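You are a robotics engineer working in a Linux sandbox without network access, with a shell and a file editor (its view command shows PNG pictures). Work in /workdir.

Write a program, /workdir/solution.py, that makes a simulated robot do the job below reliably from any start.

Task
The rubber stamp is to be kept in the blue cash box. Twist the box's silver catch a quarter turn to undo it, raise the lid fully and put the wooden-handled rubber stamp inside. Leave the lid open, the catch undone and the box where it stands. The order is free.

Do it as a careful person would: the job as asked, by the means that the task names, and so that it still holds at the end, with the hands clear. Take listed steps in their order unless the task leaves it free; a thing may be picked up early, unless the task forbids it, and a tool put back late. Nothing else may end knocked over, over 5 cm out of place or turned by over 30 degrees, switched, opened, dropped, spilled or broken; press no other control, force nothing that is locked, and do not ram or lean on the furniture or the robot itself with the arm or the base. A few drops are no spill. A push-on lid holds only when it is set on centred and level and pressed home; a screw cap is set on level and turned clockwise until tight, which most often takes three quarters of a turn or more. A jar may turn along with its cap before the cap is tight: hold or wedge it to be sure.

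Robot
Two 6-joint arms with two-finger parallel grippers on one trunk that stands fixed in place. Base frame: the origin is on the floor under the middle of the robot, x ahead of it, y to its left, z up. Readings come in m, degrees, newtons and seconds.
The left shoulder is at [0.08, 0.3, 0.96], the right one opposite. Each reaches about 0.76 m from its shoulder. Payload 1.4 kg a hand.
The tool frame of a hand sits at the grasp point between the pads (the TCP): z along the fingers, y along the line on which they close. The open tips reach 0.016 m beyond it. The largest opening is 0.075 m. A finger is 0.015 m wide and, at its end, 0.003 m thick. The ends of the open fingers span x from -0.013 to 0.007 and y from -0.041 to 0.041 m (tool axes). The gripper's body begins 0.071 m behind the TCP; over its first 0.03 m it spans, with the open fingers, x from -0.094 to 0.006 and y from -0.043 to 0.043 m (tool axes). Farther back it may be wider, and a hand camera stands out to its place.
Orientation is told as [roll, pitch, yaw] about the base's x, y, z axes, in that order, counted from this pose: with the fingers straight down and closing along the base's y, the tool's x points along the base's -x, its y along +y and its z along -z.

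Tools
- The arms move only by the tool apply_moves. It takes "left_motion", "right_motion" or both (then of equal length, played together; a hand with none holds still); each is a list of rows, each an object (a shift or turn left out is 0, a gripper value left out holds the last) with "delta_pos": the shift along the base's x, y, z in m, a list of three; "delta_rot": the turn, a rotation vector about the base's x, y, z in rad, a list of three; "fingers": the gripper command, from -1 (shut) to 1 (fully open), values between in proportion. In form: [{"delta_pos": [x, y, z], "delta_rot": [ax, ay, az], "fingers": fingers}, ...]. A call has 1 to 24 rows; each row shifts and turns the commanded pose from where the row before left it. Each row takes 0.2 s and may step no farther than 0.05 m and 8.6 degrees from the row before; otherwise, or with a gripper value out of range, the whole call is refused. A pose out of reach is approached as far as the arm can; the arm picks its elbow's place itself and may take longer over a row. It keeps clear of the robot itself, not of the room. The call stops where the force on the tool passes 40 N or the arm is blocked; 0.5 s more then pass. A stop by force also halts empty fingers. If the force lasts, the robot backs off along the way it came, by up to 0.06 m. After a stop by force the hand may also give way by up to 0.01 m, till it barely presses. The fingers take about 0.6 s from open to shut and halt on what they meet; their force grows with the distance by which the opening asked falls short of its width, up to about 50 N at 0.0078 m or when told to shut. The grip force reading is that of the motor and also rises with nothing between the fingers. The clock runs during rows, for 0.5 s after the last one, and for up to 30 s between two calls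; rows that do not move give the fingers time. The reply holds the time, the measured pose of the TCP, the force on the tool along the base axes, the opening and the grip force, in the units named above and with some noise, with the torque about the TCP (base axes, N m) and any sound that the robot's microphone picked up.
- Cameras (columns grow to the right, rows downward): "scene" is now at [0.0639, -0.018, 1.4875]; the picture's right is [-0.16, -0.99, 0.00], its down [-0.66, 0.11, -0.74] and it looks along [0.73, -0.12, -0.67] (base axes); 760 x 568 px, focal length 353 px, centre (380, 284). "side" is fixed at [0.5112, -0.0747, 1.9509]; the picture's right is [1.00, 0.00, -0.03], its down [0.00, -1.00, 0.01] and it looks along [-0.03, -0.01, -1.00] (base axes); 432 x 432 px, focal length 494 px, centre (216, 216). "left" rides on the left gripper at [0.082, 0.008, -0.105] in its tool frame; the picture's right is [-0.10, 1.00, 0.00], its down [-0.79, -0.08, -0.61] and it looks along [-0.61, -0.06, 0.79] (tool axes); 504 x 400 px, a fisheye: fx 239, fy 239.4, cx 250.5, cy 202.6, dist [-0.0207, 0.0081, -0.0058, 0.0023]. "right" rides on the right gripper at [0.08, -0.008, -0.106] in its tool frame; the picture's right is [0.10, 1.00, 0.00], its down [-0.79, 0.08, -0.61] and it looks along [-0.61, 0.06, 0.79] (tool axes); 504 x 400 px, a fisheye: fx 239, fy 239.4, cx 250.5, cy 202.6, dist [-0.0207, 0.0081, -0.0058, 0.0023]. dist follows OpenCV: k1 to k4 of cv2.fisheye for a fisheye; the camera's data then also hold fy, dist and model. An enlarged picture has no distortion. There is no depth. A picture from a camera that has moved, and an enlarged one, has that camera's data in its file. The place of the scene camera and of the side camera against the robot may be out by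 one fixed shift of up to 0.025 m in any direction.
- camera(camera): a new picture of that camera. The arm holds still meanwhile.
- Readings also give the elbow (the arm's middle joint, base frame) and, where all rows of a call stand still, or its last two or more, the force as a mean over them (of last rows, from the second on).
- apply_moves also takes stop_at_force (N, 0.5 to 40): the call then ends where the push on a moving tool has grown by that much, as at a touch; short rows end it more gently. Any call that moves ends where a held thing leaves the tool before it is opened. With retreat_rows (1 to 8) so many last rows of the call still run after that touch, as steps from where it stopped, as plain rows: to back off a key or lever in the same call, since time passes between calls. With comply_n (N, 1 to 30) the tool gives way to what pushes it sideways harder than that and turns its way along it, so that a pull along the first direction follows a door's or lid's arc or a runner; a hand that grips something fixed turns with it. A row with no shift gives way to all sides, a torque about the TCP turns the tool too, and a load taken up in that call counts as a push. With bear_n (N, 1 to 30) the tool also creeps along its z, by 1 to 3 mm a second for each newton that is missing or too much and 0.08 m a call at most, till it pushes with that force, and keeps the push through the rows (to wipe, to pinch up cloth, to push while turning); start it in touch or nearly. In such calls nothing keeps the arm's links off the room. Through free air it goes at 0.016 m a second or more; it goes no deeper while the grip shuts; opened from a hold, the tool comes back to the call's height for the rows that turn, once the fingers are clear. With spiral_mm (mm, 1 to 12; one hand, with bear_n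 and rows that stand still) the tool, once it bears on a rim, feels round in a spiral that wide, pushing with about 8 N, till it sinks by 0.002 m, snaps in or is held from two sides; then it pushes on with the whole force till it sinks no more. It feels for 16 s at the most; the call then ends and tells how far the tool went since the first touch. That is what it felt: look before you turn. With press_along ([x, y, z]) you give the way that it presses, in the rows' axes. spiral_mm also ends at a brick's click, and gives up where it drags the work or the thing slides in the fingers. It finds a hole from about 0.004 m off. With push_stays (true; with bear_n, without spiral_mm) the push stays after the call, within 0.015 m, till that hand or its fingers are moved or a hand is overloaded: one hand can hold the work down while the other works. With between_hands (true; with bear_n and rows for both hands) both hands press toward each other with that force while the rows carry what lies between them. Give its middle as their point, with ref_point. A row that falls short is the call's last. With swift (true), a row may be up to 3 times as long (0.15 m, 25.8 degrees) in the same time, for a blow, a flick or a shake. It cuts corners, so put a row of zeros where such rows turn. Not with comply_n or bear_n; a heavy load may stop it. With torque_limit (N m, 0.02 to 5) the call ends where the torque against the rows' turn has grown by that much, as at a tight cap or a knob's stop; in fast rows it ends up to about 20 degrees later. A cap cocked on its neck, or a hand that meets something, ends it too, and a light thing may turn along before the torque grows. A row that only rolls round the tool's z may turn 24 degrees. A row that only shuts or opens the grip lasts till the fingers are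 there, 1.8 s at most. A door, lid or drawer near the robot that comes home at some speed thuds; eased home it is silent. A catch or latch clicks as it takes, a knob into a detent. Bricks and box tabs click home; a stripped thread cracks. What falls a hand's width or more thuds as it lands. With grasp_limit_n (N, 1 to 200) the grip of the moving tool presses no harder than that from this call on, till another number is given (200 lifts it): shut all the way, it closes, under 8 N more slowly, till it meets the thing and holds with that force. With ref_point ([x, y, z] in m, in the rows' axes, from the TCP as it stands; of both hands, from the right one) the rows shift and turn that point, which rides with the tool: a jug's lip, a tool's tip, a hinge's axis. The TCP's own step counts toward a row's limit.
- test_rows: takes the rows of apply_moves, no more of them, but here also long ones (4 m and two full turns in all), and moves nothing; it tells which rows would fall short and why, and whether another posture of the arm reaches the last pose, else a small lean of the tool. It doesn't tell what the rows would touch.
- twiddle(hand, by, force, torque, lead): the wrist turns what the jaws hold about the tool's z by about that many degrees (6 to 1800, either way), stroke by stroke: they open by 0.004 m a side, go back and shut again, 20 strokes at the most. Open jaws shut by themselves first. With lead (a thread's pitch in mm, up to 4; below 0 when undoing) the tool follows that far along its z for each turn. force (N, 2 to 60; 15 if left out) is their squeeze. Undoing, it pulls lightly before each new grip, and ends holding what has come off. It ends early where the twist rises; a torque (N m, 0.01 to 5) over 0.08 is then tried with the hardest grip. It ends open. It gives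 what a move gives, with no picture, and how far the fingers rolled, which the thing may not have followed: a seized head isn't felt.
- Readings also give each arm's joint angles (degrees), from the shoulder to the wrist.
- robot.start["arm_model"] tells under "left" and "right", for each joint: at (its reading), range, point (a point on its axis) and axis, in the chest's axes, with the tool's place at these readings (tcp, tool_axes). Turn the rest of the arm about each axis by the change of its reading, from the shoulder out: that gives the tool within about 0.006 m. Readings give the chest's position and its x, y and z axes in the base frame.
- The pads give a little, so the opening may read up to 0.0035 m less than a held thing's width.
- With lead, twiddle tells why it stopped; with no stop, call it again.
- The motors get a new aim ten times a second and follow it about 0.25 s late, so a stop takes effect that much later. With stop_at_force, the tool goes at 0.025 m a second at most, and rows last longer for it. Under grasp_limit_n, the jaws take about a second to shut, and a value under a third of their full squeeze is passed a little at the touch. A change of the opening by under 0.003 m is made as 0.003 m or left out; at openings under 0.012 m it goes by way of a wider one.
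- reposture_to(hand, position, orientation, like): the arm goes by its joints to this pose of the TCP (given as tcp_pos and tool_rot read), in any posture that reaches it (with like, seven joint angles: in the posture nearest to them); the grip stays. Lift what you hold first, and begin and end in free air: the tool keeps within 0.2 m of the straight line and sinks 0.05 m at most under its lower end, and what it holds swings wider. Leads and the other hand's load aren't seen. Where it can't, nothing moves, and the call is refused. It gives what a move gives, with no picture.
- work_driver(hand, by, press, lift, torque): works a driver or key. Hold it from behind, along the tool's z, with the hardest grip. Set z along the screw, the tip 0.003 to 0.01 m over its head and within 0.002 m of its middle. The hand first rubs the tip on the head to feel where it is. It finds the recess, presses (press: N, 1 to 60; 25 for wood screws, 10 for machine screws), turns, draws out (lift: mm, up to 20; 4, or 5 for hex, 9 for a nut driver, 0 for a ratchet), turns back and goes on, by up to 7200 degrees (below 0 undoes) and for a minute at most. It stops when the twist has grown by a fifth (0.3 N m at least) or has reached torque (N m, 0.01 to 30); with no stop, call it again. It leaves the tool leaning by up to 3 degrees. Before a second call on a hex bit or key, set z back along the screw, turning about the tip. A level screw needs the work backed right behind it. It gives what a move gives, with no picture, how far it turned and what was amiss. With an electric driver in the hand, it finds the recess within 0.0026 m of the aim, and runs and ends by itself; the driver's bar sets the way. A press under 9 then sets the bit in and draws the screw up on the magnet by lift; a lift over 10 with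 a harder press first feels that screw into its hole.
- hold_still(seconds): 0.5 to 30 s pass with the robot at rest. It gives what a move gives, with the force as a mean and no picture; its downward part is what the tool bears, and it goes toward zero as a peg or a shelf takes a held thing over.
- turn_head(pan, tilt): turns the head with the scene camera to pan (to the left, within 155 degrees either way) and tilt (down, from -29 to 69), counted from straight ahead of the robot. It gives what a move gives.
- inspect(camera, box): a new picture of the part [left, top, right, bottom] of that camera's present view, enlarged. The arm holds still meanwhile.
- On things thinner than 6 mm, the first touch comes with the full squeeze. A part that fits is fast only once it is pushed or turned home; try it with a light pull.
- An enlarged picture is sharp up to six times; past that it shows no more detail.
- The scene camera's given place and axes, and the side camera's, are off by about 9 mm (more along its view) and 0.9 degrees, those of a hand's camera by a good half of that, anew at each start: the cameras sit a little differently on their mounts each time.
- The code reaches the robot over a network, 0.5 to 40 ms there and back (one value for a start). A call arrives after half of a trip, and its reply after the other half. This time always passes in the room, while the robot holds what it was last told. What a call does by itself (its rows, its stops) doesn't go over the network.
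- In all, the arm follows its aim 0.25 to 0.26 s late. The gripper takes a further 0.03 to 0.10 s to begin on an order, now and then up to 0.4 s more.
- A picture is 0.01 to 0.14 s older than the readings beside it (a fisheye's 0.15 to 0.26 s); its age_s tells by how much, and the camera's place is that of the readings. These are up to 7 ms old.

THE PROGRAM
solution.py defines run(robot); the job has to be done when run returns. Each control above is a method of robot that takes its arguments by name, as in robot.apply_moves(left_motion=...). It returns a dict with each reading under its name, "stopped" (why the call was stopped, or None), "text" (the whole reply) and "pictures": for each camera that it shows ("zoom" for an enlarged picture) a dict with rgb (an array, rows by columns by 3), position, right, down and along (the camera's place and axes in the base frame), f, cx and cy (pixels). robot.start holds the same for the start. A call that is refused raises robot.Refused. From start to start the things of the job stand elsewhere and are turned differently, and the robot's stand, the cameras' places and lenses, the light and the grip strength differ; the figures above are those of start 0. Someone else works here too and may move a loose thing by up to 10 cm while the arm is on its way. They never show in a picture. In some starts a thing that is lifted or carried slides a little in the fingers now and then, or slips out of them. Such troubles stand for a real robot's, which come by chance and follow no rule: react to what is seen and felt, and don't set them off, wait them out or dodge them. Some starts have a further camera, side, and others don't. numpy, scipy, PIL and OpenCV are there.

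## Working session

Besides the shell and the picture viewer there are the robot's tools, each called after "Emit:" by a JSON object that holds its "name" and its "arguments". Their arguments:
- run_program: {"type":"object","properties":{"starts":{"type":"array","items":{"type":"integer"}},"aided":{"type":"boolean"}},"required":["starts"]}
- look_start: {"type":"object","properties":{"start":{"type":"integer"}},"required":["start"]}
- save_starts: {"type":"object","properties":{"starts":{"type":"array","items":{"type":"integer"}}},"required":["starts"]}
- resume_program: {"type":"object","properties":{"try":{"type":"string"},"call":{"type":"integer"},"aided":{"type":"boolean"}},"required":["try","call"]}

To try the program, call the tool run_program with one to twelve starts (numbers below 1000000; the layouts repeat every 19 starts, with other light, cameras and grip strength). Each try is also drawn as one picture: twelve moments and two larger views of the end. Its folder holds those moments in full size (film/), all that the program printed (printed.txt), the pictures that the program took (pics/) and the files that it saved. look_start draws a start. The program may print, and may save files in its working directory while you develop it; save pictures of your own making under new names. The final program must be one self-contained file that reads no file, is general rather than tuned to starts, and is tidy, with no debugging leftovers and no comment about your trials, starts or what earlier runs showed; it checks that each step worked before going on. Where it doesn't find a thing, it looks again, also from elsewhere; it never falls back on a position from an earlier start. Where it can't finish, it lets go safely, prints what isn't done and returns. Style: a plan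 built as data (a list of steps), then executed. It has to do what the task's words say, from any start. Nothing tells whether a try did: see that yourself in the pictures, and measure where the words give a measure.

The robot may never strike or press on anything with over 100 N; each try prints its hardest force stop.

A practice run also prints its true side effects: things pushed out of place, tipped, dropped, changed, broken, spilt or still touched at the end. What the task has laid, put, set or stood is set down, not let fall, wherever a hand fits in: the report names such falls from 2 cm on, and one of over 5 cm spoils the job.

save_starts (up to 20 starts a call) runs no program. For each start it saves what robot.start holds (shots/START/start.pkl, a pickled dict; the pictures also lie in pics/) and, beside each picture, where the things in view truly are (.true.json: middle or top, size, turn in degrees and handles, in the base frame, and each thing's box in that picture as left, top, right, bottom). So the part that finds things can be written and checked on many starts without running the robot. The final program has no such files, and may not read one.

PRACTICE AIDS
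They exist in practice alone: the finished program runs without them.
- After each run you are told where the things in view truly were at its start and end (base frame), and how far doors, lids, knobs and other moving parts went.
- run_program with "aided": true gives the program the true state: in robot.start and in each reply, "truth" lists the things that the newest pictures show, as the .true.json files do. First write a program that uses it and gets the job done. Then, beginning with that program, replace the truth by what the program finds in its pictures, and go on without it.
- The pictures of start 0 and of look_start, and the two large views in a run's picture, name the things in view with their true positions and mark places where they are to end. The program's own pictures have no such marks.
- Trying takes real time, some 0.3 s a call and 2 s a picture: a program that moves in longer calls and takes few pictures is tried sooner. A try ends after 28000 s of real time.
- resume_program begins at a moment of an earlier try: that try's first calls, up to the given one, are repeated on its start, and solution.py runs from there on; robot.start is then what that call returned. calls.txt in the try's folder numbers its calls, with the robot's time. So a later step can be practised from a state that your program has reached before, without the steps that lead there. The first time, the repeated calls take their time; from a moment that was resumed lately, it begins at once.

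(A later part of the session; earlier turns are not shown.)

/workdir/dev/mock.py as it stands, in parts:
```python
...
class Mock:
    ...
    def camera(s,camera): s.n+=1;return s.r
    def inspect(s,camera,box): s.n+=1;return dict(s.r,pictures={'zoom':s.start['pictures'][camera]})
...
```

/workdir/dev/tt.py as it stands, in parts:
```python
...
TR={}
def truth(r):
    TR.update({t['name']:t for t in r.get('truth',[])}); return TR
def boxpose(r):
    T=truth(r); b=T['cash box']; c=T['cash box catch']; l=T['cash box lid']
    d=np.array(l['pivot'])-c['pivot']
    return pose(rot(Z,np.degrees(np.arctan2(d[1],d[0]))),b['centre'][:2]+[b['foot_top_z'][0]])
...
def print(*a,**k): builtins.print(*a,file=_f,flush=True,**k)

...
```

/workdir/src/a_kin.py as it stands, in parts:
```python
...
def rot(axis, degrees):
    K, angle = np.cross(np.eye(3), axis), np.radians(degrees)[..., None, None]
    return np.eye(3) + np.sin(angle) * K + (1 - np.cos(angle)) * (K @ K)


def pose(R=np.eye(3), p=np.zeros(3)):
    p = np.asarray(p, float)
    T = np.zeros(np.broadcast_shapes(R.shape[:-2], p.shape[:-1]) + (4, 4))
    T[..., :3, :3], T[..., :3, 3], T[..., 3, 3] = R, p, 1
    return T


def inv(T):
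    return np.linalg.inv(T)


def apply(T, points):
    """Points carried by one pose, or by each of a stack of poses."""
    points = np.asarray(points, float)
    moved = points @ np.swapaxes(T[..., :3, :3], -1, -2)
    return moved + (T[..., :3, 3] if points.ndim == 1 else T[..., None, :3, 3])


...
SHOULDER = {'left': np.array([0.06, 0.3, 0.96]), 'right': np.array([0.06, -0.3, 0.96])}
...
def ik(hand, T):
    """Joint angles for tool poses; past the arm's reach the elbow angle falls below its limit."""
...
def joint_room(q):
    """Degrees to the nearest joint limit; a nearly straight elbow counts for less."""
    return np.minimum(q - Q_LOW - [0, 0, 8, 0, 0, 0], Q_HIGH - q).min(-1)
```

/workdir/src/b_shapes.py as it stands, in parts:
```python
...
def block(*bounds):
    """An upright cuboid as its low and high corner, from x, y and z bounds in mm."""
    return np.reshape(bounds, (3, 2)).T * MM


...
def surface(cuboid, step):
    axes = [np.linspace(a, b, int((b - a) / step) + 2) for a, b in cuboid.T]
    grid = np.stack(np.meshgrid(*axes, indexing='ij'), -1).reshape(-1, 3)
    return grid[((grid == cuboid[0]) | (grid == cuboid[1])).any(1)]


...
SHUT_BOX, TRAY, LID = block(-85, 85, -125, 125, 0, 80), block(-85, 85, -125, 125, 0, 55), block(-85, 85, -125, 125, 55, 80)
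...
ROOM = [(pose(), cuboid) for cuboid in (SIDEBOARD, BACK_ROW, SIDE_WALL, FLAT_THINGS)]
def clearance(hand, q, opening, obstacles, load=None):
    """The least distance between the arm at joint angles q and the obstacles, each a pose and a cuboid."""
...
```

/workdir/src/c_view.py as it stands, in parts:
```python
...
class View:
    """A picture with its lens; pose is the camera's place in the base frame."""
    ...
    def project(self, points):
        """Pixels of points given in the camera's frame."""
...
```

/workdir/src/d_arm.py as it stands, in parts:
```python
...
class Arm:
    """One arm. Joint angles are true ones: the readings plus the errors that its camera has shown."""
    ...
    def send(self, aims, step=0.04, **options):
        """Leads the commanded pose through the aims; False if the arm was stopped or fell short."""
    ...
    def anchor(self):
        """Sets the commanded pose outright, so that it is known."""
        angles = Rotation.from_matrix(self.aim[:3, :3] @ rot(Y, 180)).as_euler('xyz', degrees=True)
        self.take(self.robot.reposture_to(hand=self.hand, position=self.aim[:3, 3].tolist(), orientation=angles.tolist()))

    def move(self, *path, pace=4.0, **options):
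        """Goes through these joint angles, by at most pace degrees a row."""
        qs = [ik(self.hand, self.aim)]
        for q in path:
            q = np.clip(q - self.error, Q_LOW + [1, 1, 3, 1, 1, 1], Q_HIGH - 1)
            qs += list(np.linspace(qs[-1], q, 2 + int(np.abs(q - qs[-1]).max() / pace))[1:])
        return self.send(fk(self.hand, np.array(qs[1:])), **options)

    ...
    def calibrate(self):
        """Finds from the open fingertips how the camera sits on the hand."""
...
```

```bash
cd /workdir; cat src/c_view.py src/d_arm.py
```

```text
# ---------------------------------------------------------------- pictures

class View:
    """A picture with its lens; pose is the camera's place in the base frame."""

    def __init__(self, picture):
        self.rgb = cv2.GaussianBlur(picture['rgb'].astype(np.float32), (0, 0), 0.7)
        u, _, vt = np.linalg.svd(np.stack([picture['right'], picture['down'], picture['along']], 1))
        self.pose = pose(u @ vt, picture['position'])
        self.focal = np.array([picture['f'], picture.get('fy', picture['f'])])
        self.centre = np.array([picture['cx'], picture['cy']]) - 0.5
        self.fisheye = np.r_[picture['dist'][::-1], 1] if picture.get('model') == 'fisheye' else None
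        self.blue = 2 * np.log((self.rgb[..., 2] + 6) / (self.rgb[..., 1] + 6))
        self.light = np.log(self.rgb.mean(2) + 8)
        self.hidden = np.zeros(self.light.shape, np.float32)

    def project(self, points):
        """Pixels of points given in the camera's frame."""
        if self.fisheye is None:
            scale = 1 / np.maximum(points[..., 2], MM)
        else:
            r = np.hypot(points[..., 0], points[..., 1]) + 1e-9
            angle = np.arctan2(r, points[..., 2])
            scale = angle * np.polyval(self.fisheye, angle ** 2) / r
        return self.centre + self.focal * points[..., :2] * scale[..., None]

    def rays(self, pixels):
        """Unit rays in the camera's frame."""
        m = (np.asarray(pixels, float) - self.centre) / self.focal
        r = np.linalg.norm(m, axis=-1, keepdims=True) + 1e-9
        angle = np.arctan(r)
        for _ in range(0 if self.fisheye is None else 6):
            angle = r / np.polyval(self.fisheye, angle ** 2)
        return np.concatenate([m / r * np.sin(angle), np.cos(angle)], -1)

    @staticmethod
    def at(image, pixels):
        return map_coordinates(image, [pixels[..., 1], pixels[..., 0]], order=1, mode='nearest')

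    def shows(self, pixels):
        size = np.array(self.light.shape[::-1])
        inside = np.all((pixels > 3) & (pixels < size - 4), -1) & (self.at(self.hidden, pixels) < 0.1)
        if self.fisheye is not None:
            inside &= np.linalg.norm(pixels - self.centre, axis=-1) < size[0] / 2 - 5
        return inside

    def hide(self, points, grow):
        """Marks what lies behind a convex body (points in the camera's frame) as unseen."""
        hull = cv2.convexHull(np.clip(self.project(points), -4000, 4000).astype(np.int32))
        cv2.fillConvexPoly(self.hidden, hull, 1)
        cv2.polylines(self.hidden, [hull], True, 1, 2 * grow)


def take_picture(robot, camera, zoom=None):
    if zoom is None:
        return View(robot.camera(camera=camera)['pictures'][camera])
    return View(robot.inspect(camera=camera, box=[int(v) for v in zoom])['pictures']['zoom'])


def cuboid_edges(cuboid, step=0.005):
    """Points along the twelve edges, each with its tangent and the normals of the two faces there."""
    rows, axes = [], np.eye(3)
    for a, i, j in ((0, 1, 2), (1, 2, 0), (2, 0, 1)):
        for t in np.arange(cuboid[0, a] + 0.004, cuboid[1, a] - 0.003, step):
            for u, v in itertools.product((0, 1), repeat=2):
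                point = t * axes[a] + cuboid[u, i] * axes[i] + cuboid[v, j] * axes[j]
                rows.append([point, axes[a], (2 * u - 1) * axes[i], (2 * v - 1) * axes[j]])
    return np.array(rows)


def edge_candidates(view, M, edges, reach):
    """Looks across each visible model edge for the outline or a crease of a blue body."""
    points = apply(M, edges[:, 0])
    tangent, first, second = (edges[:, k] @ M[:3, :3].T for k in (1, 2, 3))
    sight = unit(points)
    facing = np.stack([np.sum(first * sight, 1), np.sum(second * sight, 1)])
    pixels = view.project(points)
    use = (facing.min(0) < 0) & view.shows(pixels) & (sight[:, 2] > 0.3)
    points, pixels, outline = points[use], pixels[use], facing.max(0)[use] > -0.02
    along = unit(view.project(points + MM * tangent[use]) - pixels)
    normal = along[:, ::-1] * [1, -1]
    normal *= np.sign(np.sum(normal * (view.project(points + MM * (first + second)[use]) - pixels), 1))[:, None]
    steps = np.arange(-reach - 4, reach + 4.1, 0.5)
    grid = pixels[:, None] + steps[:, None] * normal[:, None]
    blue, light = (np.mean([view.at(image, grid + k * along[:, None]) for k in (-1.5, 0, 1.5)], 0)
                   for image in (view.blue, view.light))
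    slope = 6 * np.hypot(gaussian_filter1d(light, 1.2, order=1), 0.4 * gaussian_filter1d(blue, 1.2, order=1))
    before, after = np.roll(slope, 1, 1), np.roll(slope, -1, 1)
    inner, outer = (np.roll(gaussian_filter1d(blue, 2), k, 1) for k in (6, -6))
    as_outline = ramp(inner - outer, 0.15, 0.6) * ramp(inner, -0.9, -0.4) * ramp(-outer, -0.1, 0.35)
    as_crease = 0.6 * ramp(np.minimum(inner, outer), -0.7, -0.3) * ramp(np.maximum(inner, outer), -0.1, 0.2)
    weight = ramp(slope, 0.06, 0.3) * np.where(outline[:, None], as_outline, as_crease)
    weight *= (slope >= np.maximum(before, after)) & view.shows(grid) & (np.abs(steps) <= reach)
    offset = steps + np.clip(0.25 * (before - after) / np.minimum(before - 2 * slope + after, -1e-6), -0.5, 0.5)
    best = np.argsort(-weight, axis=1)[:, :4]
    return edges[use, 0], pixels, normal, np.take_along_axis(offset, best, 1), np.take_along_axis(weight, best, 1), outline


def fit_edges(view, place, spread, edges):
    """Fits x so that the edges, put into the camera's frame by place(x), lie on the picture's.

    spread is how far x may be from zero. Returns x, its covariance and the share of the outline that was found.
    """
    x, random = np.zeros(len(spread)), np.random.default_rng(0)
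    for reach, widths, tries in ((50, (16, 11, 8, 5, 3), 40), (16, (6, 4, 3, 2, 1.5), 13),
                                 (5, (2, 1.2, 0.8), 1), (3, (0.8, 0.6, 0.6), 1)):
        points, pixels, normal, offset, weight, outline = edge_candidates(view, place(x), edges, reach)
        if outline.sum() < 20:
            return x, np.diag(spread ** 2), 0
        J = np.stack([np.sum((view.project(apply(place(x + 1e-5 * e), points)) - pixels) * normal, 1) / 1e-5
                      for e in np.eye(len(x))], 1)
        moves = random.normal(size=(tries, len(x))) * spread * reach / 70
        moves[0] = 0
        for width in np.repeat(widths, 3):
            gap = offset - (moves @ J.T)[..., None]
            vote = weight * np.exp(-0.5 * (gap / width) ** 2)
            total = vote.sum(2)
            trust = total / (total + 0.1) / (3 * width) ** 2
            pull = trust * (vote * gap).sum(2) / (total + 1e-9)
            stiffness = (trust[:, None] * J.T) @ J + np.diag(spread ** -2)
            moves += np.linalg.solve(stiffness, (pull @ J - (x + moves) / spread ** 2)[..., None])[..., 0]
        best = np.argmax(vote.max(2).sum(1) - np.sum(((x + moves) / spread) ** 2, 1))
        x = x + moves[best]
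    return x, np.linalg.inv(stiffness[best]), np.mean(total[best, outline] > 0.1)


def find_fingertips(view):
    """The pixels of the two open fingertips, which stand dark against the room; None if unclear."""
    grey = view.rgb.mean(2)
    rows, columns = grey.shape
    room = np.median(grey[rows // 4:rows // 2, columns // 3:2 * columns // 3])
    tips = []
    for half in (slice(0, columns // 2), slice(columns // 2, columns)):
        part = grey[:, half]
        finger = np.percentile(part[rows // 2:3 * rows // 4], 8)
        _, labels, stats, _ = cv2.connectedComponentsWithStats((part < (room + finger) / 2).astype(np.uint8))
        if finger > 0.7 * room or len(stats) < 2:
            return None
        v, u = np.nonzero(labels == 1 + np.argmax(stats[1:, cv2.CC_STAT_AREA]))
        if v.min() < rows // 6 or np.sum(v < v.min() + 20) > 550:
            return None
        tips.append([half.start + u[v < v.min() + 3].mean(), v.min()])
    return np.array(tips)


# ---------------------------------------------------------------- moving an arm

FRICTION_LAG = np.array([0.17, 0.55, 0.4, 0.25, 0.3, 0.22])
STIFFNESS = np.array([90, 90, 90, 20, 20, 15.])
JOINT_ERROR = np.array([1, 1.5, 1.5, 2, 2, 4.])
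TIP_ZOOM = [160, 130, 350, 280]


class Arm:
    """One arm. Joint angles are true ones: the readings plus the errors that its camera has shown."""

    def __init__(self, robot, hand):
        self.robot, self.hand = robot, hand
        self.error, self.error_cov = np.zeros(6), np.diag(JOINT_ERROR ** 2)
        self.lag = np.array([-FRICTION_LAG, FRICTION_LAG])
        self.take(robot.start)
        self.aim = self.read_pose
        self.eye = inv(View(robot.start['pictures'][hand]).pose) @ self.read_pose

    def take(self, reply):
        self.reply = reply
        R = Rotation.from_euler('xyz', reply[self.hand + '_tool_rot'], degrees=True).as_matrix() @ rot(Y, 180)
        self.read_pose = pose(R, reply[self.hand + '_tcp_pos'])
        self.read_q = ik(self.hand, self.read_pose)
        self.opening = reply[self.hand + '_opening']

    @property
    def q(self):
        return self.read_q + self.error

    @property
    def tool(self):
        return fk(self.hand, self.q)

    def send(self, aims, step=0.04, **options):
        """Leads the commanded pose through the aims; False if the arm was stopped or fell short."""
        rows, last = [], self.aim
        for aim in aims:
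            d = difference(aim, last)
            n = 1 + int(max(np.linalg.norm(d[:3]) / step, np.degrees(np.linalg.norm(d[3:])) / 8))
            rows += [{'delta_pos': (d[:3] / n).tolist(), 'delta_rot': (d[3:] / n).tolist()}] * n
            last = aim
        for i in range(0, len(rows), 24):
            self.take(self.robot.apply_moves(**{self.hand + '_motion': rows[i:i + 24]}, **options))
            if self.reply['stopped'] or 'out of reach' in self.reply['text']:
                self.aim = self.read_pose
                return False
        self.aim = last
        return True

    def anchor(self):
        """Sets the commanded pose outright, so that it is known."""
        angles = Rotation.from_matrix(self.aim[:3, :3] @ rot(Y, 180)).as_euler('xyz', degrees=True)
        self.take(self.robot.reposture_to(hand=self.hand, position=self.aim[:3, 3].tolist(), orientation=angles.tolist()))

    def move(self, *path, pace=4.0, **options):
        """Goes through these joint angles, by at most pace degrees a row."""
        qs = [ik(self.hand, self.aim)]
        for q in path:
            q = np.clip(q - self.error, Q_LOW + [1, 1, 3, 1, 1, 1], Q_HIGH - 1)
            qs += list(np.linspace(qs[-1], q, 2 + int(np.abs(q - qs[-1]).max() / pace))[1:])
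        return self.send(fk(self.hand, np.array(qs[1:])), **options)

    def creep(self, tool, tries=1, within=0.8 * MM, gain=0.7):
        """A short, exact move. It learns how far each joint trails its command, going down and going up."""
        goal = ik(self.hand, tool)
        for _ in range(tries):
            up = ramp(goal - self.q, -0.12, 0.12)
            share = np.array([1 - up, up])
            self.move(goal + (share * self.lag).sum(0), pace=1.5)
            self.lag = np.clip(self.lag + gain * share * (goal - self.q), -2, 2)
            self.lag[0], self.lag[1] = np.minimum(self.lag[0], self.lag.mean(0)), np.maximum(self.lag[1], self.lag.mean(0))
            if np.linalg.norm(self.tool[:3, 3] - tool[:3, 3]) < within:
                break

    def press(self, tools, forces, point=TIP_Z * Z):
        """Goes through tool poses in contact, each with a force at a point of the tool, by aiming the soft joints past them."""
        path = []
        for tool, force in zip(tools, forces):
            q = ik(self.hand, tool)
            wrench = np.r_[force, np.cross(tool[:3, :3] @ point, force)]
            path.append(q + self.lag.mean(0) + np.degrees(np.degrees(wrench @ jacobian(self.hand, q)) / STIFFNESS))
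        return self.move(*path, pace=1.5)

    def grip(self, opening, **options):
        rows = [{'fingers': 2 * opening / FULL_OPENING - 1}]
        self.take(self.robot.apply_moves(**{self.hand + '_motion': rows}, **options))

    def view(self, zoom=None):
        """A picture from the hand's camera, with the hand itself marked as hiding what is behind it."""
        view = take_picture(self.robot, self.hand, zoom)
        for part in np.split(finger_points(self.opening), 2) + [surface(block(-100, 8, -60, 60, -90, -62), 0.02)]:
            view.hide(apply(self.eye, part), 5)
        return view

    def calibrate(self):
        """Finds from the open fingertips how the camera sits on the hand."""
        view = self.view(TIP_ZOOM)
        seen = find_fingertips(view)
        if seen is None:
            return False
        tips = np.array([[5 * MM, side * (self.opening / 2 + 1.5 * MM), TIP_Z] for side in (-1, 1)])

        def misfit(x):
            pixels = view.project(apply(twist(x, np.zeros(3)) @ self.eye, tips))
            return np.r_[(pixels - seen).ravel() / 0.5, x[:3] / 0.005, x[3:] / 0.01]

        fit = least_squares(misfit, np.zeros(6))
        if fit.cost < 20:
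            self.eye = twist(fit.x, np.zeros(3)) @ self.eye
        return fit.cost < 20
```

```bash
cd /workdir/dev; for f in lib.py aid.py pc.py t7.py mock.py dog.py build.sh res.sh v.py; do echo "#### $f"; cat $f; done
```

```text
#### lib.py
import glob,json,pickle,sys
for f in sorted(glob.glob('/workdir/src/[a-y]_*.py')): exec(open(f).read())
np.set_printoptions(precision=2,suppress=True,linewidth=200)
def layout(s):
    T={}
    for f in glob.glob(f'/workdir/shots/{s}/pics/*.true.json'):
        for t in json.load(open(f))['things']: T[t['name']]=t
    b=T['cash box']; c=T['cash box catch']; l=T['cash box lid']; st=T['rubber stamp']
    d=np.array(l['pivot'])-c['pivot']
    return pose(rot(Z,np.degrees(np.arctan2(d[1],d[0]))),b['centre'][:2]+[0.9]), pose(rot(Z,st['yaw']),st['centre'][:2]+[0.9])
def yaw_of(B): return np.degrees(np.arctan2(B[1,0],B[0,0]))
#### aid.py
import pickle
np.set_printoptions(precision=1,suppress=True,linewidth=200,floatmode='fixed',sign=' ')
TR={}
def truth(r):
    TR.update({t['name']:t for t in r.get('truth',[])}); return TR
def boxpose(r):
    T=truth(r); b=T['cash box']; c=T['cash box catch']; l=T['cash box lid']
    d=np.array(l['pivot'])-c['pivot']
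    return pose(rot(Z,np.degrees(np.arctan2(d[1],d[0]))),b['centre'][:2]+[b['foot_top_z'][0]])
def state(r):
    T=truth(r)
    return [T[k].get('now',T[k]['centre'][:2]) for k in ('cash box catch','cash box lid','cash box')]
def frame(z,x):
    z=unit(np.array(z,float));x=np.array(x,float);x=unit(x-z*(x@z))
    return np.stack([x,np.cross(z,x),z],1)
def sounds(r): return [l for l in r['text'].split('\n') if 'sound' in l.lower() or 'heard' in l or 'micro' in l]
import builtins
_f=open("log.txt","w")
def print(*a,**k): builtins.print(*a,file=_f,flush=True,**k)
#### pc.py

TURNS = Rotation.random(12000, random_state=0).as_matrix()
def box_parts(B, lid=0):
    return [(B, TRAY)] + [(B @ lid_pose(lid), c) for c in (LID, TAB, PIN)]
def wing_top(angle):
    a=np.radians(angle)
    return np.stack([0*a-0.110, 0.0125*np.sin(a), 0.029+0.013*np.cos(a)+0.0025*np.sin(a)],-1)
def pad_point(side,op): return np.array([-0.003,side*(op/2+0.004),0.009])
def best_catch(B,hands=('left','right')):
    rng=np.random.default_rng(0);out=[]
    obs=[(pose(p=[-0.1,0,0.012]),SIDEBOARD),(B,SHUT_BOX),(B,TAB),(B,PIN),(B,block(-92.5,-85,-8,43,16,72))]
    for hand,side,op in itertools.product(hands,(-1,1),(0,FULL_OPENING)):
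        c=pad_point(side,op); under=unit(np.array([0,side,0.13]))
        def path(R): return B@pose(R[:,None],wing_top(np.array([0,45,90]))-(R@c)[:,None])
        def score(R):
            q=ik(hand,path(R));room=joint_room(q).min(1)+4
            gap=clearance(hand,q,op,obs).min(1)/MM
            n=R@under; tilt=np.degrees(np.arccos(-n[:,2])); across=np.degrees(np.arcsin(n[:,1]))
            return np.minimum(np.minimum(room/2,gap),8)+0.03*np.minimum(room,30)+0.05*np.minimum(gap,15)-3*ramp(tilt,10,40)-np.maximum(tilt-35,0)-3*ramp(np.abs(across+5),5,25)-(op>0),room,gap
        R=TURNS[((TURNS@under)[:,2]<-0.75)&(TURNS[:,0,2]>-0.4)&(TURNS[:,2,2]<0.05)]
        room=joint_room(ik(hand,path(R))).min(1); R=R[np.argsort(-room)[:150]]
        if room.max()<-40: continue
        for sd in (0.15,0.08,0.04,0.02,0):
            s,room,gap=score(R);o=np.argsort(-s)[:5]
            if sd==0 or s[o[0]]<-15-200*sd: break
            R=np.concatenate([R[o],Rotation.from_rotvec(rng.normal(size=(50,3))*sd).as_matrix()@R[np.resize(o,50)]])
        out.append((s[o[0]],hand,side,op,R[o[0]],room[o[0]],gap[o[0]]))
    return max(out,key=lambda f:f[0]) if out else (-99,'-',0,0,np.eye(3),0,0)
#### t7.py
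READY=np.array([0,0,85,35,0,0.])
EDG=cuboid_edges(SHUT_BOX)
def look(a,B,learn=True):
    v=a.view(); M0=a.eye@inv(a.tool)@B; sp=np.r_[[0.012]*3,[0.07]*3]
    place=lambda x:twist(x,a.eye[:3,3])@M0
    x,cov,fr=fit_edges(v,place,sp,EDG); M=place(x)
    Tt=B@inv(M)@a.eye
    if learn and fr>0.75:
        J=np.stack([difference(fk(a.hand,a.q+0.01*e),a.tool)/0.01 for e in np.eye(6)],1)
        N=np.diag(np.r_[[0.002]*3,[0.009]*3]**2); P=a.error_cov+np.eye(6)*0.3**2
        K=P@J.T@inv(J@P@J.T+N); a.error=a.error+K@difference(Tt,a.tool); a.error_cov=P-K@J@P
    print('look %.2f'%fr,'sd',np.sqrt(np.diag(cov))[:3]*1e3,'res',difference(Tt,a.tool)[:3]*1e3,'err',a.error,'tip in box',apply(inv(B)@Tt,TIP_Z*Z)*1e3)
    return pose(p=a.tool[:3,3]-Tt[:3,3])@B
def run(robot):
    B0=boxpose(robot.start); _,h,side,op,R,_,_=best_catch(B0); c=pad_point(side,op); print(h,side,op,R[:,2])
    a=Arm(robot,h); a.send([pose(p=[0,0,0.11])@a.aim]); a.move(READY); a.anchor()
    print('cal',a.calibrate()); a.grip(op); B=B0
    def log(tag):
        print(tag,apply(inv(B)@a.tool,c)*1e3,'rot',np.degrees(difference(inv(B)@a.tool,pose(R))[3:]),'lag',ik(h,a.aim)-a.read_q,a.reply[h+'_force'],state(a.reply),sounds(a.reply) or '')
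    def at(p): return B@pose(R,np.array(p)-R@c)
    def go(p,**k): a.creep(at(p),**k); log(np.array(p)*1e3)
    p=wing_top(0)
    a.move(ik(h,at(p+[-0.03,0,0.12])),ik(h,at(p+[-0.025,0,0.06]))); B=look(a,B0)
    a.move(ik(h,at(p+[-0.012,0,0.02])),pace=2); log('m')
    go(p+[0,0,0.008],tries=3); B=look(a,B0)
    go(p+[0,0,0.005],tries=3); go(p+[0,0,0.001],tries=2); a.view(TIP_ZOOM)
    for F in (3,6,10): a.press([at(p)],[-F*Z],c); log(F)
    for t in range(0,91,30):
        a.press([at(wing_top(t))],[B[:3,:3]@(-9*Z+4*rot(-X,t)@Y)],c); log(t)
        if t==50:a.view(TIP_ZOOM)
    a.view(TIP_ZOOM)
    a.press([at(wing_top(90))],[0*Z],c); log('off')
    go(wing_top(90)+[0,0,0.012]);go(wing_top(90)+[-0.02,0,0.03]); B=look(a,boxpose(a.reply)); a.view(TIP_ZOOM)
    if state(a.reply)[0]<30 or abs(B[0,0])<0.9: return
    c=pad_point(-side,op)
    a.move(ik(h,at([-0.125,-0.068,0.052]))); log('pre'); B=look(a,boxpose(a.reply))
    go([-0.110,-0.068,0.053],tries=2); go([-0.096,-0.068,0.053],tries=2); a.view()
    for t,x,z in ((0,-96,58),(3,-96,58),(6,-96,58),(10,-96,58),(15,-90,54),(20,-80,54),(30,-72,54),(45,-66,58),(60,-62,60),(66,-62,60),(58,-62,60),(72,-62,60),(62,-62,60),(76,-62,60),(66,-62,60),(80,-62,60),(70,-62,60),(84,-62,60),(74,-62,60),(88,-62,60),(78,-62,60),(92,-62,60),(82,-62,60)):
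        go(apply(lid_pose(t),np.array([x,-68,z])*MM),gain=0.3 if t<20 else 0.1)
        if t>50: a.take(robot.hold_still(seconds=1)); print('    t',t,state(a.reply),sounds(a.reply))
    a.view(); go(apply(lid_pose(50),np.array([x,-68,z])*MM)); a.view()
    a.move(READY+[20,-20,20,10,0,0]); robot.camera(camera='scene'); robot.inspect(camera='scene',box=[200,180,480,420]); a.view()
#### mock.py
"""Kinematic stand-in for dry runs: perfect tracking, start pictures only."""
import sys,pickle,json,glob,runpy,os,numpy as np
sys.path.insert(0,'/workdir/dev')
from kin import *
class Mock:
    class Refused(Exception): pass
    def __init__(s,n):
        s.start=pickle.load(open(f'/workdir/shots/{n}/start.pkl','rb'));T={}
        for f in glob.glob(f'/workdir/shots/{n}/pics/*.true.json'):
            for t in json.load(open(f))['things']: T[t['name']]=t
        s.start['truth']=list(T.values());s.r=dict(s.start);s.n=0
    def apply_moves(s,**k):
        s.n+=1;s.r=dict(s.r)
        for h in BASE:
            T=read_pose(s.r,h);rows=k.get(h+'_motion',[]);assert len(rows)<=24
            for row in rows:
                T=pose(Rot.from_rotvec(row.get('delta_rot',[0,0,0])).as_matrix()@T[:3,:3],T[:3,3]+row.get('delta_pos',[0,0,0]))
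                if 'fingers' in row: s.r[h+'_opening']=(row['fingers']+1)*0.0375
            s.r[h+'_tcp_pos']=T[:3,3].tolist();s.r[h+'_tool_rot']=Rot.from_matrix(T[:3,:3]@DOWN).as_euler('xyz',degrees=True).tolist()
            q=ik(h,T[:3,:3],T[:3,3])[0];g=1 if h=='right' else -1
            s.r[h+'_joint angles']=[g*q[0],q[1],0,q[2],q[3],90-g*q[4],g*q[5]]
        return s.r
    def reposture_to(s,**k): return s.r
    def hold_still(s,**k): return s.r
    def camera(s,camera): s.n+=1;return s.r
    def inspect(s,camera,box): s.n+=1;return dict(s.r,pictures={'zoom':s.start['pictures'][camera]})
if __name__=='__main__':
    os.chdir('/tmp')
    for n in sys.argv[1:]:
        m=Mock(int(n));runpy.run_path('/workdir/solution.py')['run'](m);print('mock ok',n,m.n,'calls')
#### dog.py
import os as _os, threading as _th
def _bark():
    import faulthandler, sys
    print('WATCHDOG', flush=True); faulthandler.dump_traceback(file=sys.stdout); _os._exit(3)
_t = _th.Timer(DOG_SECONDS, _bark); _t.daemon = True; _t.start()
#### build.sh
#!/bin/bash
# build.sh seconds test.py  -> dev build with watchdog
cd /workdir/src; (echo "DOG_SECONDS=$1"; cat ../dev/dog.py; cat [a-y]_*.py; cat ../dev/$2) > ../solution.py
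#### res.sh
#!/bin/bash
cat /workdir/runs/$1/log.txt | sed 's/  */ /g; s/\[ /[/g' | cut -c1-${2:-170}
#### v.py
import cv2,sys,numpy as np
# v.py cols scale files...
cols=int(sys.argv[1]);sc=float(sys.argv[2]);ims=[]
for f in sys.argv[3:]:
    i=cv2.imread(f);i=cv2.resize(i,None,fx=sc,fy=sc,interpolation=cv2.INTER_AREA if sc<1 else cv2.INTER_CUBIC)
    cv2.putText(i,f.split('/')[-1][:-4],(5,15),0,0.5,(0,255,255),1);ims.append(i)
H=max(i.shape[0] for i in ims);W=max(i.shape[1] for i in ims)
ims=[np.pad(i,((0,H-i.shape[0]),(0,W-i.shape[1]),(0,0))) for i in ims]
while len(ims)%cols: ims.append(np.zeros_like(ims[0]))
cv2.imwrite('/workdir/view/a.png',np.vstack([np.hstack(ims[k:k+cols]) for k in range(0,len(ims),cols)]))
```

View /workdir/start0/pics/000_scene.png

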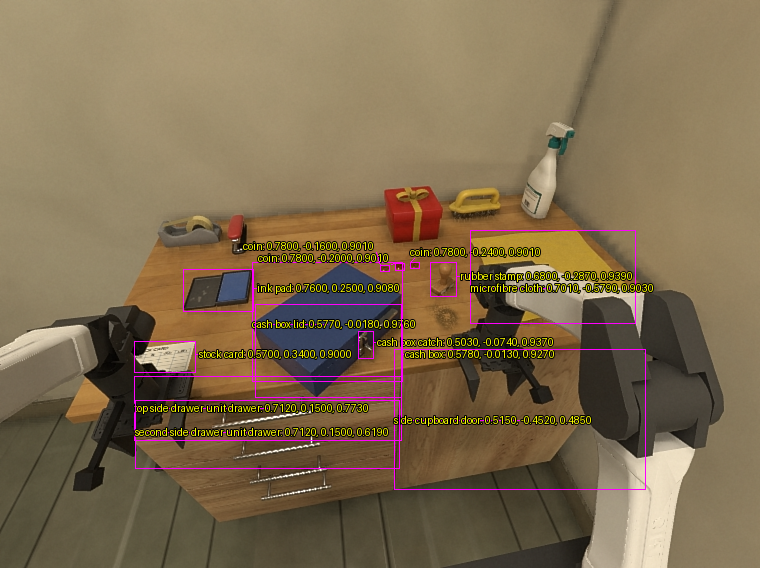

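```bash
cd /workdir; ls runs runs/014_start5 runs/014_start5/*; cat dev/p2.py; cat shots/6/pics/*scene.true.json | python3 -c "import json,sys; d=json.load(sys.stdin); [print(t) for t in d['things'] if 'cash' in t['name'] or 'stamp' in t['name']]"
```

```text
runs/014_start5/calls.txt
runs/014_start5/film.png
runs/014_start5/log.txt
runs/014_start5/printed.txt
runs/014_start5/solution.py

runs:
002_start6
003_start6
004_start6
005_start0
006_start6
007_start6
008_start13
008_start2
008_start6
009_start13
009_start2
009_start6
010_start6
011_start6
012_start6
013_start1
013_start5
014_start5

runs/014_start5:
calls.txt
film
film.png
log.txt
pics
printed.txt
solution.py

runs/014_start5/film:
00_0s.png
01_12s.png
02_22s.png
03_32s.png
04_44s.png
05_56s.png
06_68s.png
07_79s.png
08_90s.png
09_101s.png
10_116s.png
11_116s.png

runs/014_start5/pics:
000_left.json
000_left.png
000_right.json
000_right.png
000_scene.json
000_scene.png
000_side.json
000_side.png
005_zoom.json
005_zoom.png
009_left.json
009_left.png
014_left.json
014_left.png
021_zoom.json
021_zoom.png
030_zoom.json
030_zoom.png
035_left.json
035_left.png
036_zoom.json
036_zoom.png
038_left.json
038_left.png
044_left.json
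044_left.png
095_left.json
095_left.png
099_left.json
099_left.png
102_scene.json
102_scene.png
103_zoom.json
103_zoom.png
104_left.json
104_left.png
from lib import *
import time
exec(open('pc.py').read())
for s in range(19):
    B,_=layout(s);t=time.time();f=best_catch(B)
    print(s,B[:2,3],'%.0f'%yaw_of(B),'%.1fs'%(time.time()-t),'%.1f %s side%d op%.3f room%.0f gap%.1f'%(*f[:4],f[5],f[6]),f[4][:,2],f[4][:,0],end=' ')
    if f[0]<5: print(*['%d:%.0f%s'%(a,*(lambda f:(f[0],f[1][0]))(best_catch(B@pose(rot(Z,a))))) for a in ((-40,-30,-20,20,30,40,50) if abs(yaw_of(B))>150 else (10,20,30))],end='')
    print()
{'name': 'cash box catch', 'centre': [0.495, 0.079, 0.937], 'handles': [[0.488, 0.076, 0.929]], 'moves': 'turns', 'axis': [-0.99, -0.13, 0.0], 'pivot': [0.501, 0.078, 0.929], 'now': 0.0, 'shut_open': [0.0, 90.0], 'box': [286, 374, 303, 405]}
{'name': 'cash box lid', 'centre': [0.587, 0.087, 0.976], 'handles': [[0.507, 0.01, 0.962]], 'moves': 'turns', 'axis': [-0.13, 0.99, 0.0], 'pivot': [0.677, 0.102, 0.955], 'now': -0.0, 'shut_open': [0.0, 105.0], 'box': [214, 294, 366, 393]}
{'name': 'rubber stamp', 'centre': [0.584, -0.161, 0.939], 'size': [0.062, 0.032, 0.078], 'yaw': 138.0, 'tilt': 0, 'foot_top_z': [0.9, 0.978], 'handles': [[0.584, -0.161, 0.961]], 'box': [409, 325, 437, 367]}
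{'name': 'cash box', 'centre': [0.591, 0.09, 0.927], 'size': [0.17, 0.25, 0.055], 'yaw': 8.0, 'tilt': 0, 'foot_top_z': [0.9, 0.955], 'box': [218, 365, 367, 412]}
```

```bash
cd /workdir; cat dev/st1.py | head -40; ls runs/*/pics | grep -c zoom; for s in 0 3 6 18; do python3 - <<E
import json,glob
for f in glob.glob('shots/$s/pics/*.true.json'):
    for t in json.load(open(f))['things']:
        if 'stamp' in t['name']: print($s,f.split('_')[-1],t)
E
done; cat runs/014_start5/pics/000_scene.json; cat runs/014_start5/printed.txt | tail -20
```

```text
from lib import *
def jac(h,q): return np.stack([difference(fk(h,q+0.01*e),fk(h,q))/np.radians(0.01) for e in np.eye(6)],1)
for s in (6,2,13):
    B,log,pics=pickle.load(open(f'../runs/009_start{s}/o.pkl','rb'))
    for hand in ('left','right'):
        L=[l for l in log if l[0]==hand]
        idx=[i for i,l in enumerate(L) if l[1]=='big']+[len(L)];E=[];Tq=[]
        for a,b in zip(idx,idx[1:]):
            e=np.array([np.radians(l[2]-ik(hand,l[4])) for l in L[a:b]]);t=np.array([-jac(hand,ik(hand,l[4])).T@np.r_[l[5],l[6]] for l in L[a:b]])
            E.append(e-e.mean(0));Tq.append(t-t.mean(0))
        E=np.vstack(E);Tq=np.vstack(Tq)
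        print(s,hand,'K',(E*Tq).sum(0)/(E*E).sum(0),'Krev',(Tq*Tq).sum(0)/(E*Tq).sum(0),'corr',(E*Tq).sum(0)/np.sqrt((E*E).sum(0)*(Tq*Tq).sum(0)))
# from contact logs (force only; torque about TCP from tip lever)
import re
rows=[]
for f in ('011','012'):
    for l in open(f'../runs/{f}_start6/printed.txt'):
        m=re.search(r'lag \[(.*?)\].*?\[(.*?)\]',l)
        if m: rows.append((np.array(re.findall(r'-?\d+\.\d',m[1]),float),np.array(m[2].split(','),float)))
R=np.array([np.r_[a,b] for a,b in rows]);print(len(R))
126
0 side.true.json {'name': 'rubber stamp', 'centre': [0.68, -0.287, 0.939], 'size': [0.062, 0.032, 0.078], 'yaw': -57.0, 'tilt': 0, 'foot_top_z': [0.9, 0.978], 'handles': [[0.68, -0.287, 0.961]], 'box': [290, 291, 317, 322]}
0 scene.true.json {'name': 'rubber stamp', 'centre': [0.68, -0.287, 0.939], 'size': [0.062, 0.032, 0.078], 'yaw': -57.0, 'tilt': 0, 'foot_top_z': [0.9, 0.978], 'handles': [[0.68, -0.287, 0.961]], 'box': [430, 262, 456, 296]}
0 right.true.json {'name': 'rubber stamp', 'centre': [0.68, -0.287, 0.939], 'size': [0.062, 0.032, 0.078], 'yaw': -57.0, 'tilt': 0, 'foot_top_z': [0.9, 0.978], 'handles': [[0.68, -0.287, 0.961]]}
0 left.true.json {'name': 'rubber stamp', 'centre': [0.68, -0.287, 0.939], 'size': [0.062, 0.032, 0.078], 'yaw': -57.0, 'tilt': 0, 'foot_top_z': [0.9, 0.978], 'handles': [[0.68, -0.287, 0.961]]}
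3 side.true.json {'name': 'rubber stamp', 'centre': [0.829, -0.23, 0.939], 'size': [0.062, 0.032, 0.078], 'yaw': 143.0, 'tilt': 0, 'foot_top_z': [0.9, 0.978], 'handles': [[0.829, -0.23, 0.961]], 'box': [194, 116, 208, 146]}
3 scene.true.json {'name': 'rubber stamp', 'centre': [0.829, -0.23, 0.939], 'size': [0.062, 0.032, 0.078], 'yaw': 143.0, 'tilt': 0, 'foot_top_z': [0.9, 0.978], 'handles': [[0.829, -0.23, 0.961]], 'box': [483, 275, 504, 306]}
3 right.true.json {'name': 'rubber stamp', 'centre': [0.829, -0.23, 0.939], 'size': [0.062, 0.032, 0.078], 'yaw': 143.0, 'tilt': 0, 'foot_top_z': [0.9, 0.978], 'handles': [[0.829, -0.23, 0.961]]}
3 left.true.json {'name': 'rubber stamp', 'centre': [0.829, -0.23, 0.939], 'size': [0.062, 0.032, 0.078], 'yaw': 143.0, 'tilt': 0, 'foot_top_z': [0.9, 0.978], 'handles': [[0.829, -0.23, 0.961]]}
6 side.true.json {'name': 'rubber stamp', 'centre': [0.584, -0.161, 0.939], 'size': [0.062, 0.032, 0.078], 'yaw': 138.0, 'tilt': 0, 'foot_top_z': [0.9, 0.978], 'handles': [[0.584, -0.161, 0.961]], 'box': [231, 152, 248, 186]}
6 scene.true.json {'name': 'rubber stamp', 'centre': [0.584, -0.161, 0.939], 'size': [0.062, 0.032, 0.078], 'yaw': 138.0, 'tilt': 0, 'foot_top_z': [0.9, 0.978], 'handles': [[0.584, -0.161, 0.961]], 'box': [409, 325, 437, 367]}
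6 right.true.json {'name': 'rubber stamp', 'centre': [0.584, -0.161, 0.939], 'size': [0.062, 0.032, 0.078], 'yaw': 138.0, 'tilt': 0, 'foot_top_z': [0.9, 0.978], 'handles': [[0.584, -0.161, 0.961]], 'box': [311, 330, 374, 408]}
6 left.true.json {'name': 'rubber stamp', 'centre': [0.584, -0.161, 0.939], 'size': [0.062, 0.032, 0.078], 'yaw': 138.0, 'tilt': 0, 'foot_top_z': [0.9, 0.978], 'handles': [[0.584, -0.161, 0.961]], 'box': [-11, 263, 15, 309]}
18 side.true.json {'name': 'rubber stamp', 'centre': [0.634, -0.344, 0.939], 'size': [0.062, 0.032, 0.078], 'yaw': 121.0, 'tilt': 0, 'foot_top_z': [0.9, 0.978], 'handles': [[0.634, -0.344, 0.961]], 'box': [99, 197, 126, 217]}
18 scene.true.json {'name': 'rubber stamp', 'centre': [0.634, -0.344, 0.939], 'size': [0.062, 0.032, 0.078], 'yaw': 121.0, 'tilt': 0, 'foot_top_z': [0.9, 0.978], 'handles': [[0.634, -0.344, 0.961]], 'box': [373, 265, 393, 294]}
18 right.true.json {'name': 'rubber stamp', 'centre': [0.634, -0.344, 0.939], 'size': [0.062, 0.032, 0.078], 'yaw': 121.0, 'tilt': 0, 'foot_top_z': [0.9, 0.978], 'handles': [[0.634, -0.344, 0.961]]}
18 left.true.json {'name': 'rubber stamp', 'centre': [0.634, -0.344, 0.939], 'size': [0.062, 0.032, 0.078], 'yaw': 121.0, 'tilt': 0, 'foot_top_z': [0.9, 0.978], 'handles': [[0.634, -0.344, 0.961]]}
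{"position": [0.0629, -0.0421, 1.4975], "right": [-0.3608, -0.9326, 0.0], "down": [-0.5646, 0.2184, -0.796], "along": [0.7423, -0.2872, -0.6054], "f": 294.5, "cx": 380.0, "cy": 284.0, "age_s": 0.014}
```

```bash
cd /workdir/dev; cat > t8.py <<'E'
READY=np.array([0,0,85,35,0,0.])
def run(robot):
    out={'start':{k:v for k,v in robot.start.items()}}
    arms={h:Arm(robot,h) for h in SHOULDER}
    for a in arms.values():
        a.send([pose(p=[0,0,0.11])@a.aim]); a.move(READY); a.anchor(); print('cal',a.calibrate())
    r=robot.turn_head(pan=-5,tilt=43); print(list(r.keys()), r.get('pictures',{}).keys())
    r=robot.camera(camera='scene'); out['scene']=r['pictures']['scene']; v=View(out['scene'])
    B=boxpose(robot.start); truth(r); S=np.array(TR['rubber stamp']['centre']); out['B']=B; out['stamp']=TR['rubber stamp']
    def zoom(pts):
        px=v.project(apply(inv(v.pose),pts)); lo,hi=px.min(0),px.max(0)
        return robot.inspect(camera='scene',box=[int(t) for t in np.clip(np.r_[lo,hi],0,[760,568,760,568])])['pictures']['zoom']
    out['box']=zoom(B[:3,3]+surface(block(-170,170,-170,170,0,80),1))
    out['wide']=zoom(surface(block(500,900,-450,150,900,980),1))
    out['near']=zoom(S+surface(block(-60,60,-60,60,-40,40),1))
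    a=arms['right']; out['hand']=[]
    d=S-SHOULDER['right']; yaw=np.degrees(np.arctan2(d[1],d[0]))
    for pitch,back in ((35,0.13),(30,0.06)):
        R=rot(Z,yaw)@rot(Y,90+pitch); T=pose(R,S+[0,0,0.022+0.03]-back*R[:,2])
        q=ik('right',T)
        if joint_room(q)<3 or clearance('right',q,0.075,ROOM+[(B,SHUT_BOX)])<0.012: print('skip',pitch); continue
        a.move(q); p=robot.camera(camera='right')['pictures']['right']
        vv=View(p); c=vv.project(apply(a.eye@inv(a.tool),S))
        z=robot.inspect(camera='right',box=[int(t) for t in np.clip(np.r_[c-70,c+70],0,[504,400,504,400])])['pictures']['zoom']
        out['hand'].append((p,z,a.q,a.eye,a.opening))
    out['end']=truth(a.reply)['rubber stamp']
    pickle.dump(out,open('o.pkl','wb'))
E
cat aid.py t8.py > tt.py; ./build.sh 400 tt.py; sed -i 's/    def hold_still/    def turn_head(s,**k): return s.r\n    def hold_still/' mock.py; OMP_NUM_THREADS=1 timeout 100 python3 mock.py 6
```

```text
mock ok 6 16 calls
```

Emit:
{"name": "run_program", "arguments": {"starts": [25,22], "aided": true}}

```text
start 25: the program ran to its end; ended at 15 s after 19 calls; force stops 0; side effects: none; picture: runs/015_start25/film.png
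truly, at the start (base frame, m): cash box catch middle [0.495, 0.079, 0.937], turned to 0.0 degrees (shut 0.0, open 90.0); cash box lid middle [0.587, 0.087, 0.976], turned to -0.0 degrees (shut 0.0, open 105.0); rubber stamp middle [0.584, -0.161, 0.939], turned 138.0 degrees; cash box middle [0.591, 0.09, 0.927], turned 8.0 degrees; stock card middle [0.57, 0.34, 0.9], turned -90.0 degrees; top side drawer unit drawer middle [0.712, 0.15, 0.773], slid to 0.0 (shut 0.0, open 0.475); ink pad middle [0.76, 0.25, 0.908], turned 0.0 degrees; coin middle [0.78, -0.24, 0.901], turned 60.0 degrees; coin middle [0.78, -0.2, 0.901], turned 30.0 degrees; coin middle [0.78, -0.16, 0.901], turned 0.0 degrees; microfibre cloth middle [0.701, -0.579, 0.903], its own corners [[0.531, -0.745, 0.903], [0.855, -0.747, 0.904], [0.863, -0.424, 0.903], [0.54, -0.422, 0.905]], 100% lying open; second side drawer unit drawer middle [0.712, 0.15, 0.619], slid to 0.0 (shut 0.0, open 0.475); side cupboard door middle [0.515, -0.452, 0.485], turned to 0.0 degrees (shut 0.0, open 108.0)
truly, at the end (base frame, m): cash box catch middle [0.495, 0.079, 0.937], turned to 0.0 degrees (shut 0.0, open 90.0); cash box lid middle [0.587, 0.087, 0.976], turned to -0.0 degrees (shut 0.0, open 105.0); rubber stamp middle [0.584, -0.161, 0.939], turned 138.0 degrees; cash box middle [0.591, 0.09, 0.927], turned 8.0 degrees; stock card middle [0.57, 0.34, 0.9], turned -90.0 degrees; coin middle [0.78, -0.16, 0.901], turned 0.0 degrees; coin middle [0.78, -0.2, 0.901], turned 30.0 degrees; coin middle [0.78, -0.24, 0.901], turned 60.0 degrees; ink pad middle [0.76, 0.25, 0.908], turned 0.0 degrees; box lid middle [0.95, -0.27, 0.997], turned -90.0 degrees; gift box middle [0.95, -0.27, 0.948], turned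 -90.0 degrees; top side drawer unit drawer middle [0.712, 0.15, 0.773], slid to 0.0 (shut 0.0, open 0.475)
truly, parts that move: cash box catch turns from 0 (shut) to 90 (open) degrees: 0 at the start, 0 to 0 on the way, 0 at the end; cash box lid turns from 0 (shut) to 105 (open) degrees: -0 at the start, -0 to -0 on the way, -0 at the end; top side drawer unit drawer slides from 0 (shut) to 475 (open) mm: 0 at the start, 0 to 0 on the way, 0 at the end; second side drawer unit drawer slides from 0 (shut) to 475 (open) mm: 0 at the start, 0 to 0 on the way, 0 at the end; side cupboard door turns from 0 (shut) to 108 (open) degrees: 0 at the start, 0 to 0 on the way, 0 at the end

start 22: the program ran to its end; ended at 12 s after 13 calls; force stops 0; side effects: none; picture: runs/015_start22/film.png
truly, at the start (base frame, m): cash box catch middle [0.563, -0.026, 0.937], turned to 0.0 degrees (shut 0.0, open 90.0); cash box lid middle [0.623, -0.096, 0.976], turned to -0.0 degrees (shut 0.0, open 105.0); rubber stamp middle [0.829, -0.23, 0.939], turned 143.0 degrees; cash box middle [0.628, -0.097, 0.927], turned -46.0 degrees; stock card middle [0.57, 0.24, 0.9], turned -90.0 degrees; coin middle [0.78, -0.3, 0.901], turned 30.0 degrees; coin middle [0.78, -0.34, 0.901], turned 60.0 degrees; coin middle [0.78, -0.26, 0.901], turned 0.0 degrees; ink pad middle [0.76, 0.15, 0.908], turned 0.0 degrees; top side drawer unit drawer middle [0.712, 0.05, 0.773], slid to 0.0 (shut 0.0, open 0.475)
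truly, at the end (base frame, m): cash box catch middle [0.563, -0.026, 0.937], turned to 0.0 degrees (shut 0.0, open 90.0); cash box lid middle [0.623, -0.096, 0.976], turned to -0.0 degrees (shut 0.0, open 105.0); rubber stamp middle [0.829, -0.23, 0.939], turned 143.0 degrees; cash box middle [0.628, -0.097, 0.927], turned -46.0 degrees; stock card middle [0.57, 0.24, 0.9], turned -90.0 degrees; coin middle [0.78, -0.3, 0.901], turned 30.0 degrees; coin middle [0.78, -0.34, 0.901], turned 60.0 degrees; coin middle [0.78, -0.26, 0.901], turned 0.0 degrees; ink pad middle [0.76, 0.15, 0.908], turned 0.0 degrees
truly, parts that move: cash box catch turns from 0 (shut) to 90 (open) degrees: 0 at the start, 0 to 0 on the way, 0 at the end; cash box lid turns from 0 (shut) to 105 (open) degrees: -0 at the start, -0 to -0 on the way, -0 at the end; top side drawer unit drawer slides from 0 (shut) to 475 (open) mm: 0 at the start, 0 to 0 on the way, 0 at the end
```

```bash
cd /workdir; ./dev/res.sh 015_start25; ./dev/res.sh 015_start22; ls runs/015_start25/pics runs/015_start22/pics | grep png; cd runs/015_start25/pics; python3 /workdir/dev/v.py 3 0.7 $(ls *.png | tail -8) ../../015_start22/pics/$(ls ../../015_start22/pics | grep png | tail -2 | head -1)
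```

```text
cal True
cal True
['stopped', 'text', 'clock', 'left_tcp_pos', 'left_tool_rot', 'left_force', 'left_ft_torque', 'left_opening', 'left_grip_force', 'left_joint angles', 'left_elbow', 'right
cal True
cal True
['stopped', 'text', 'clock', 'left_tcp_pos', 'left_tool_rot', 'left_force', 'left_ft_torque', 'left_opening', 'left_grip_force', 'left_joint angles', 'left_elbow', 'right
skip 35
skip 30
000_left.png
000_right.png
000_scene.png
000_side.png
005_zoom.png
010_zoom.png
012_scene.png
013_zoom.png
014_zoom.png
015_zoom.png
000_left.png
000_right.png
000_scene.png
000_side.png
005_zoom.png
010_zoom.png
012_scene.png
013_zoom.png
014_zoom.png
015_zoom.png
017_right.png
018_zoom.png
020_right.png
021_zoom.png
```

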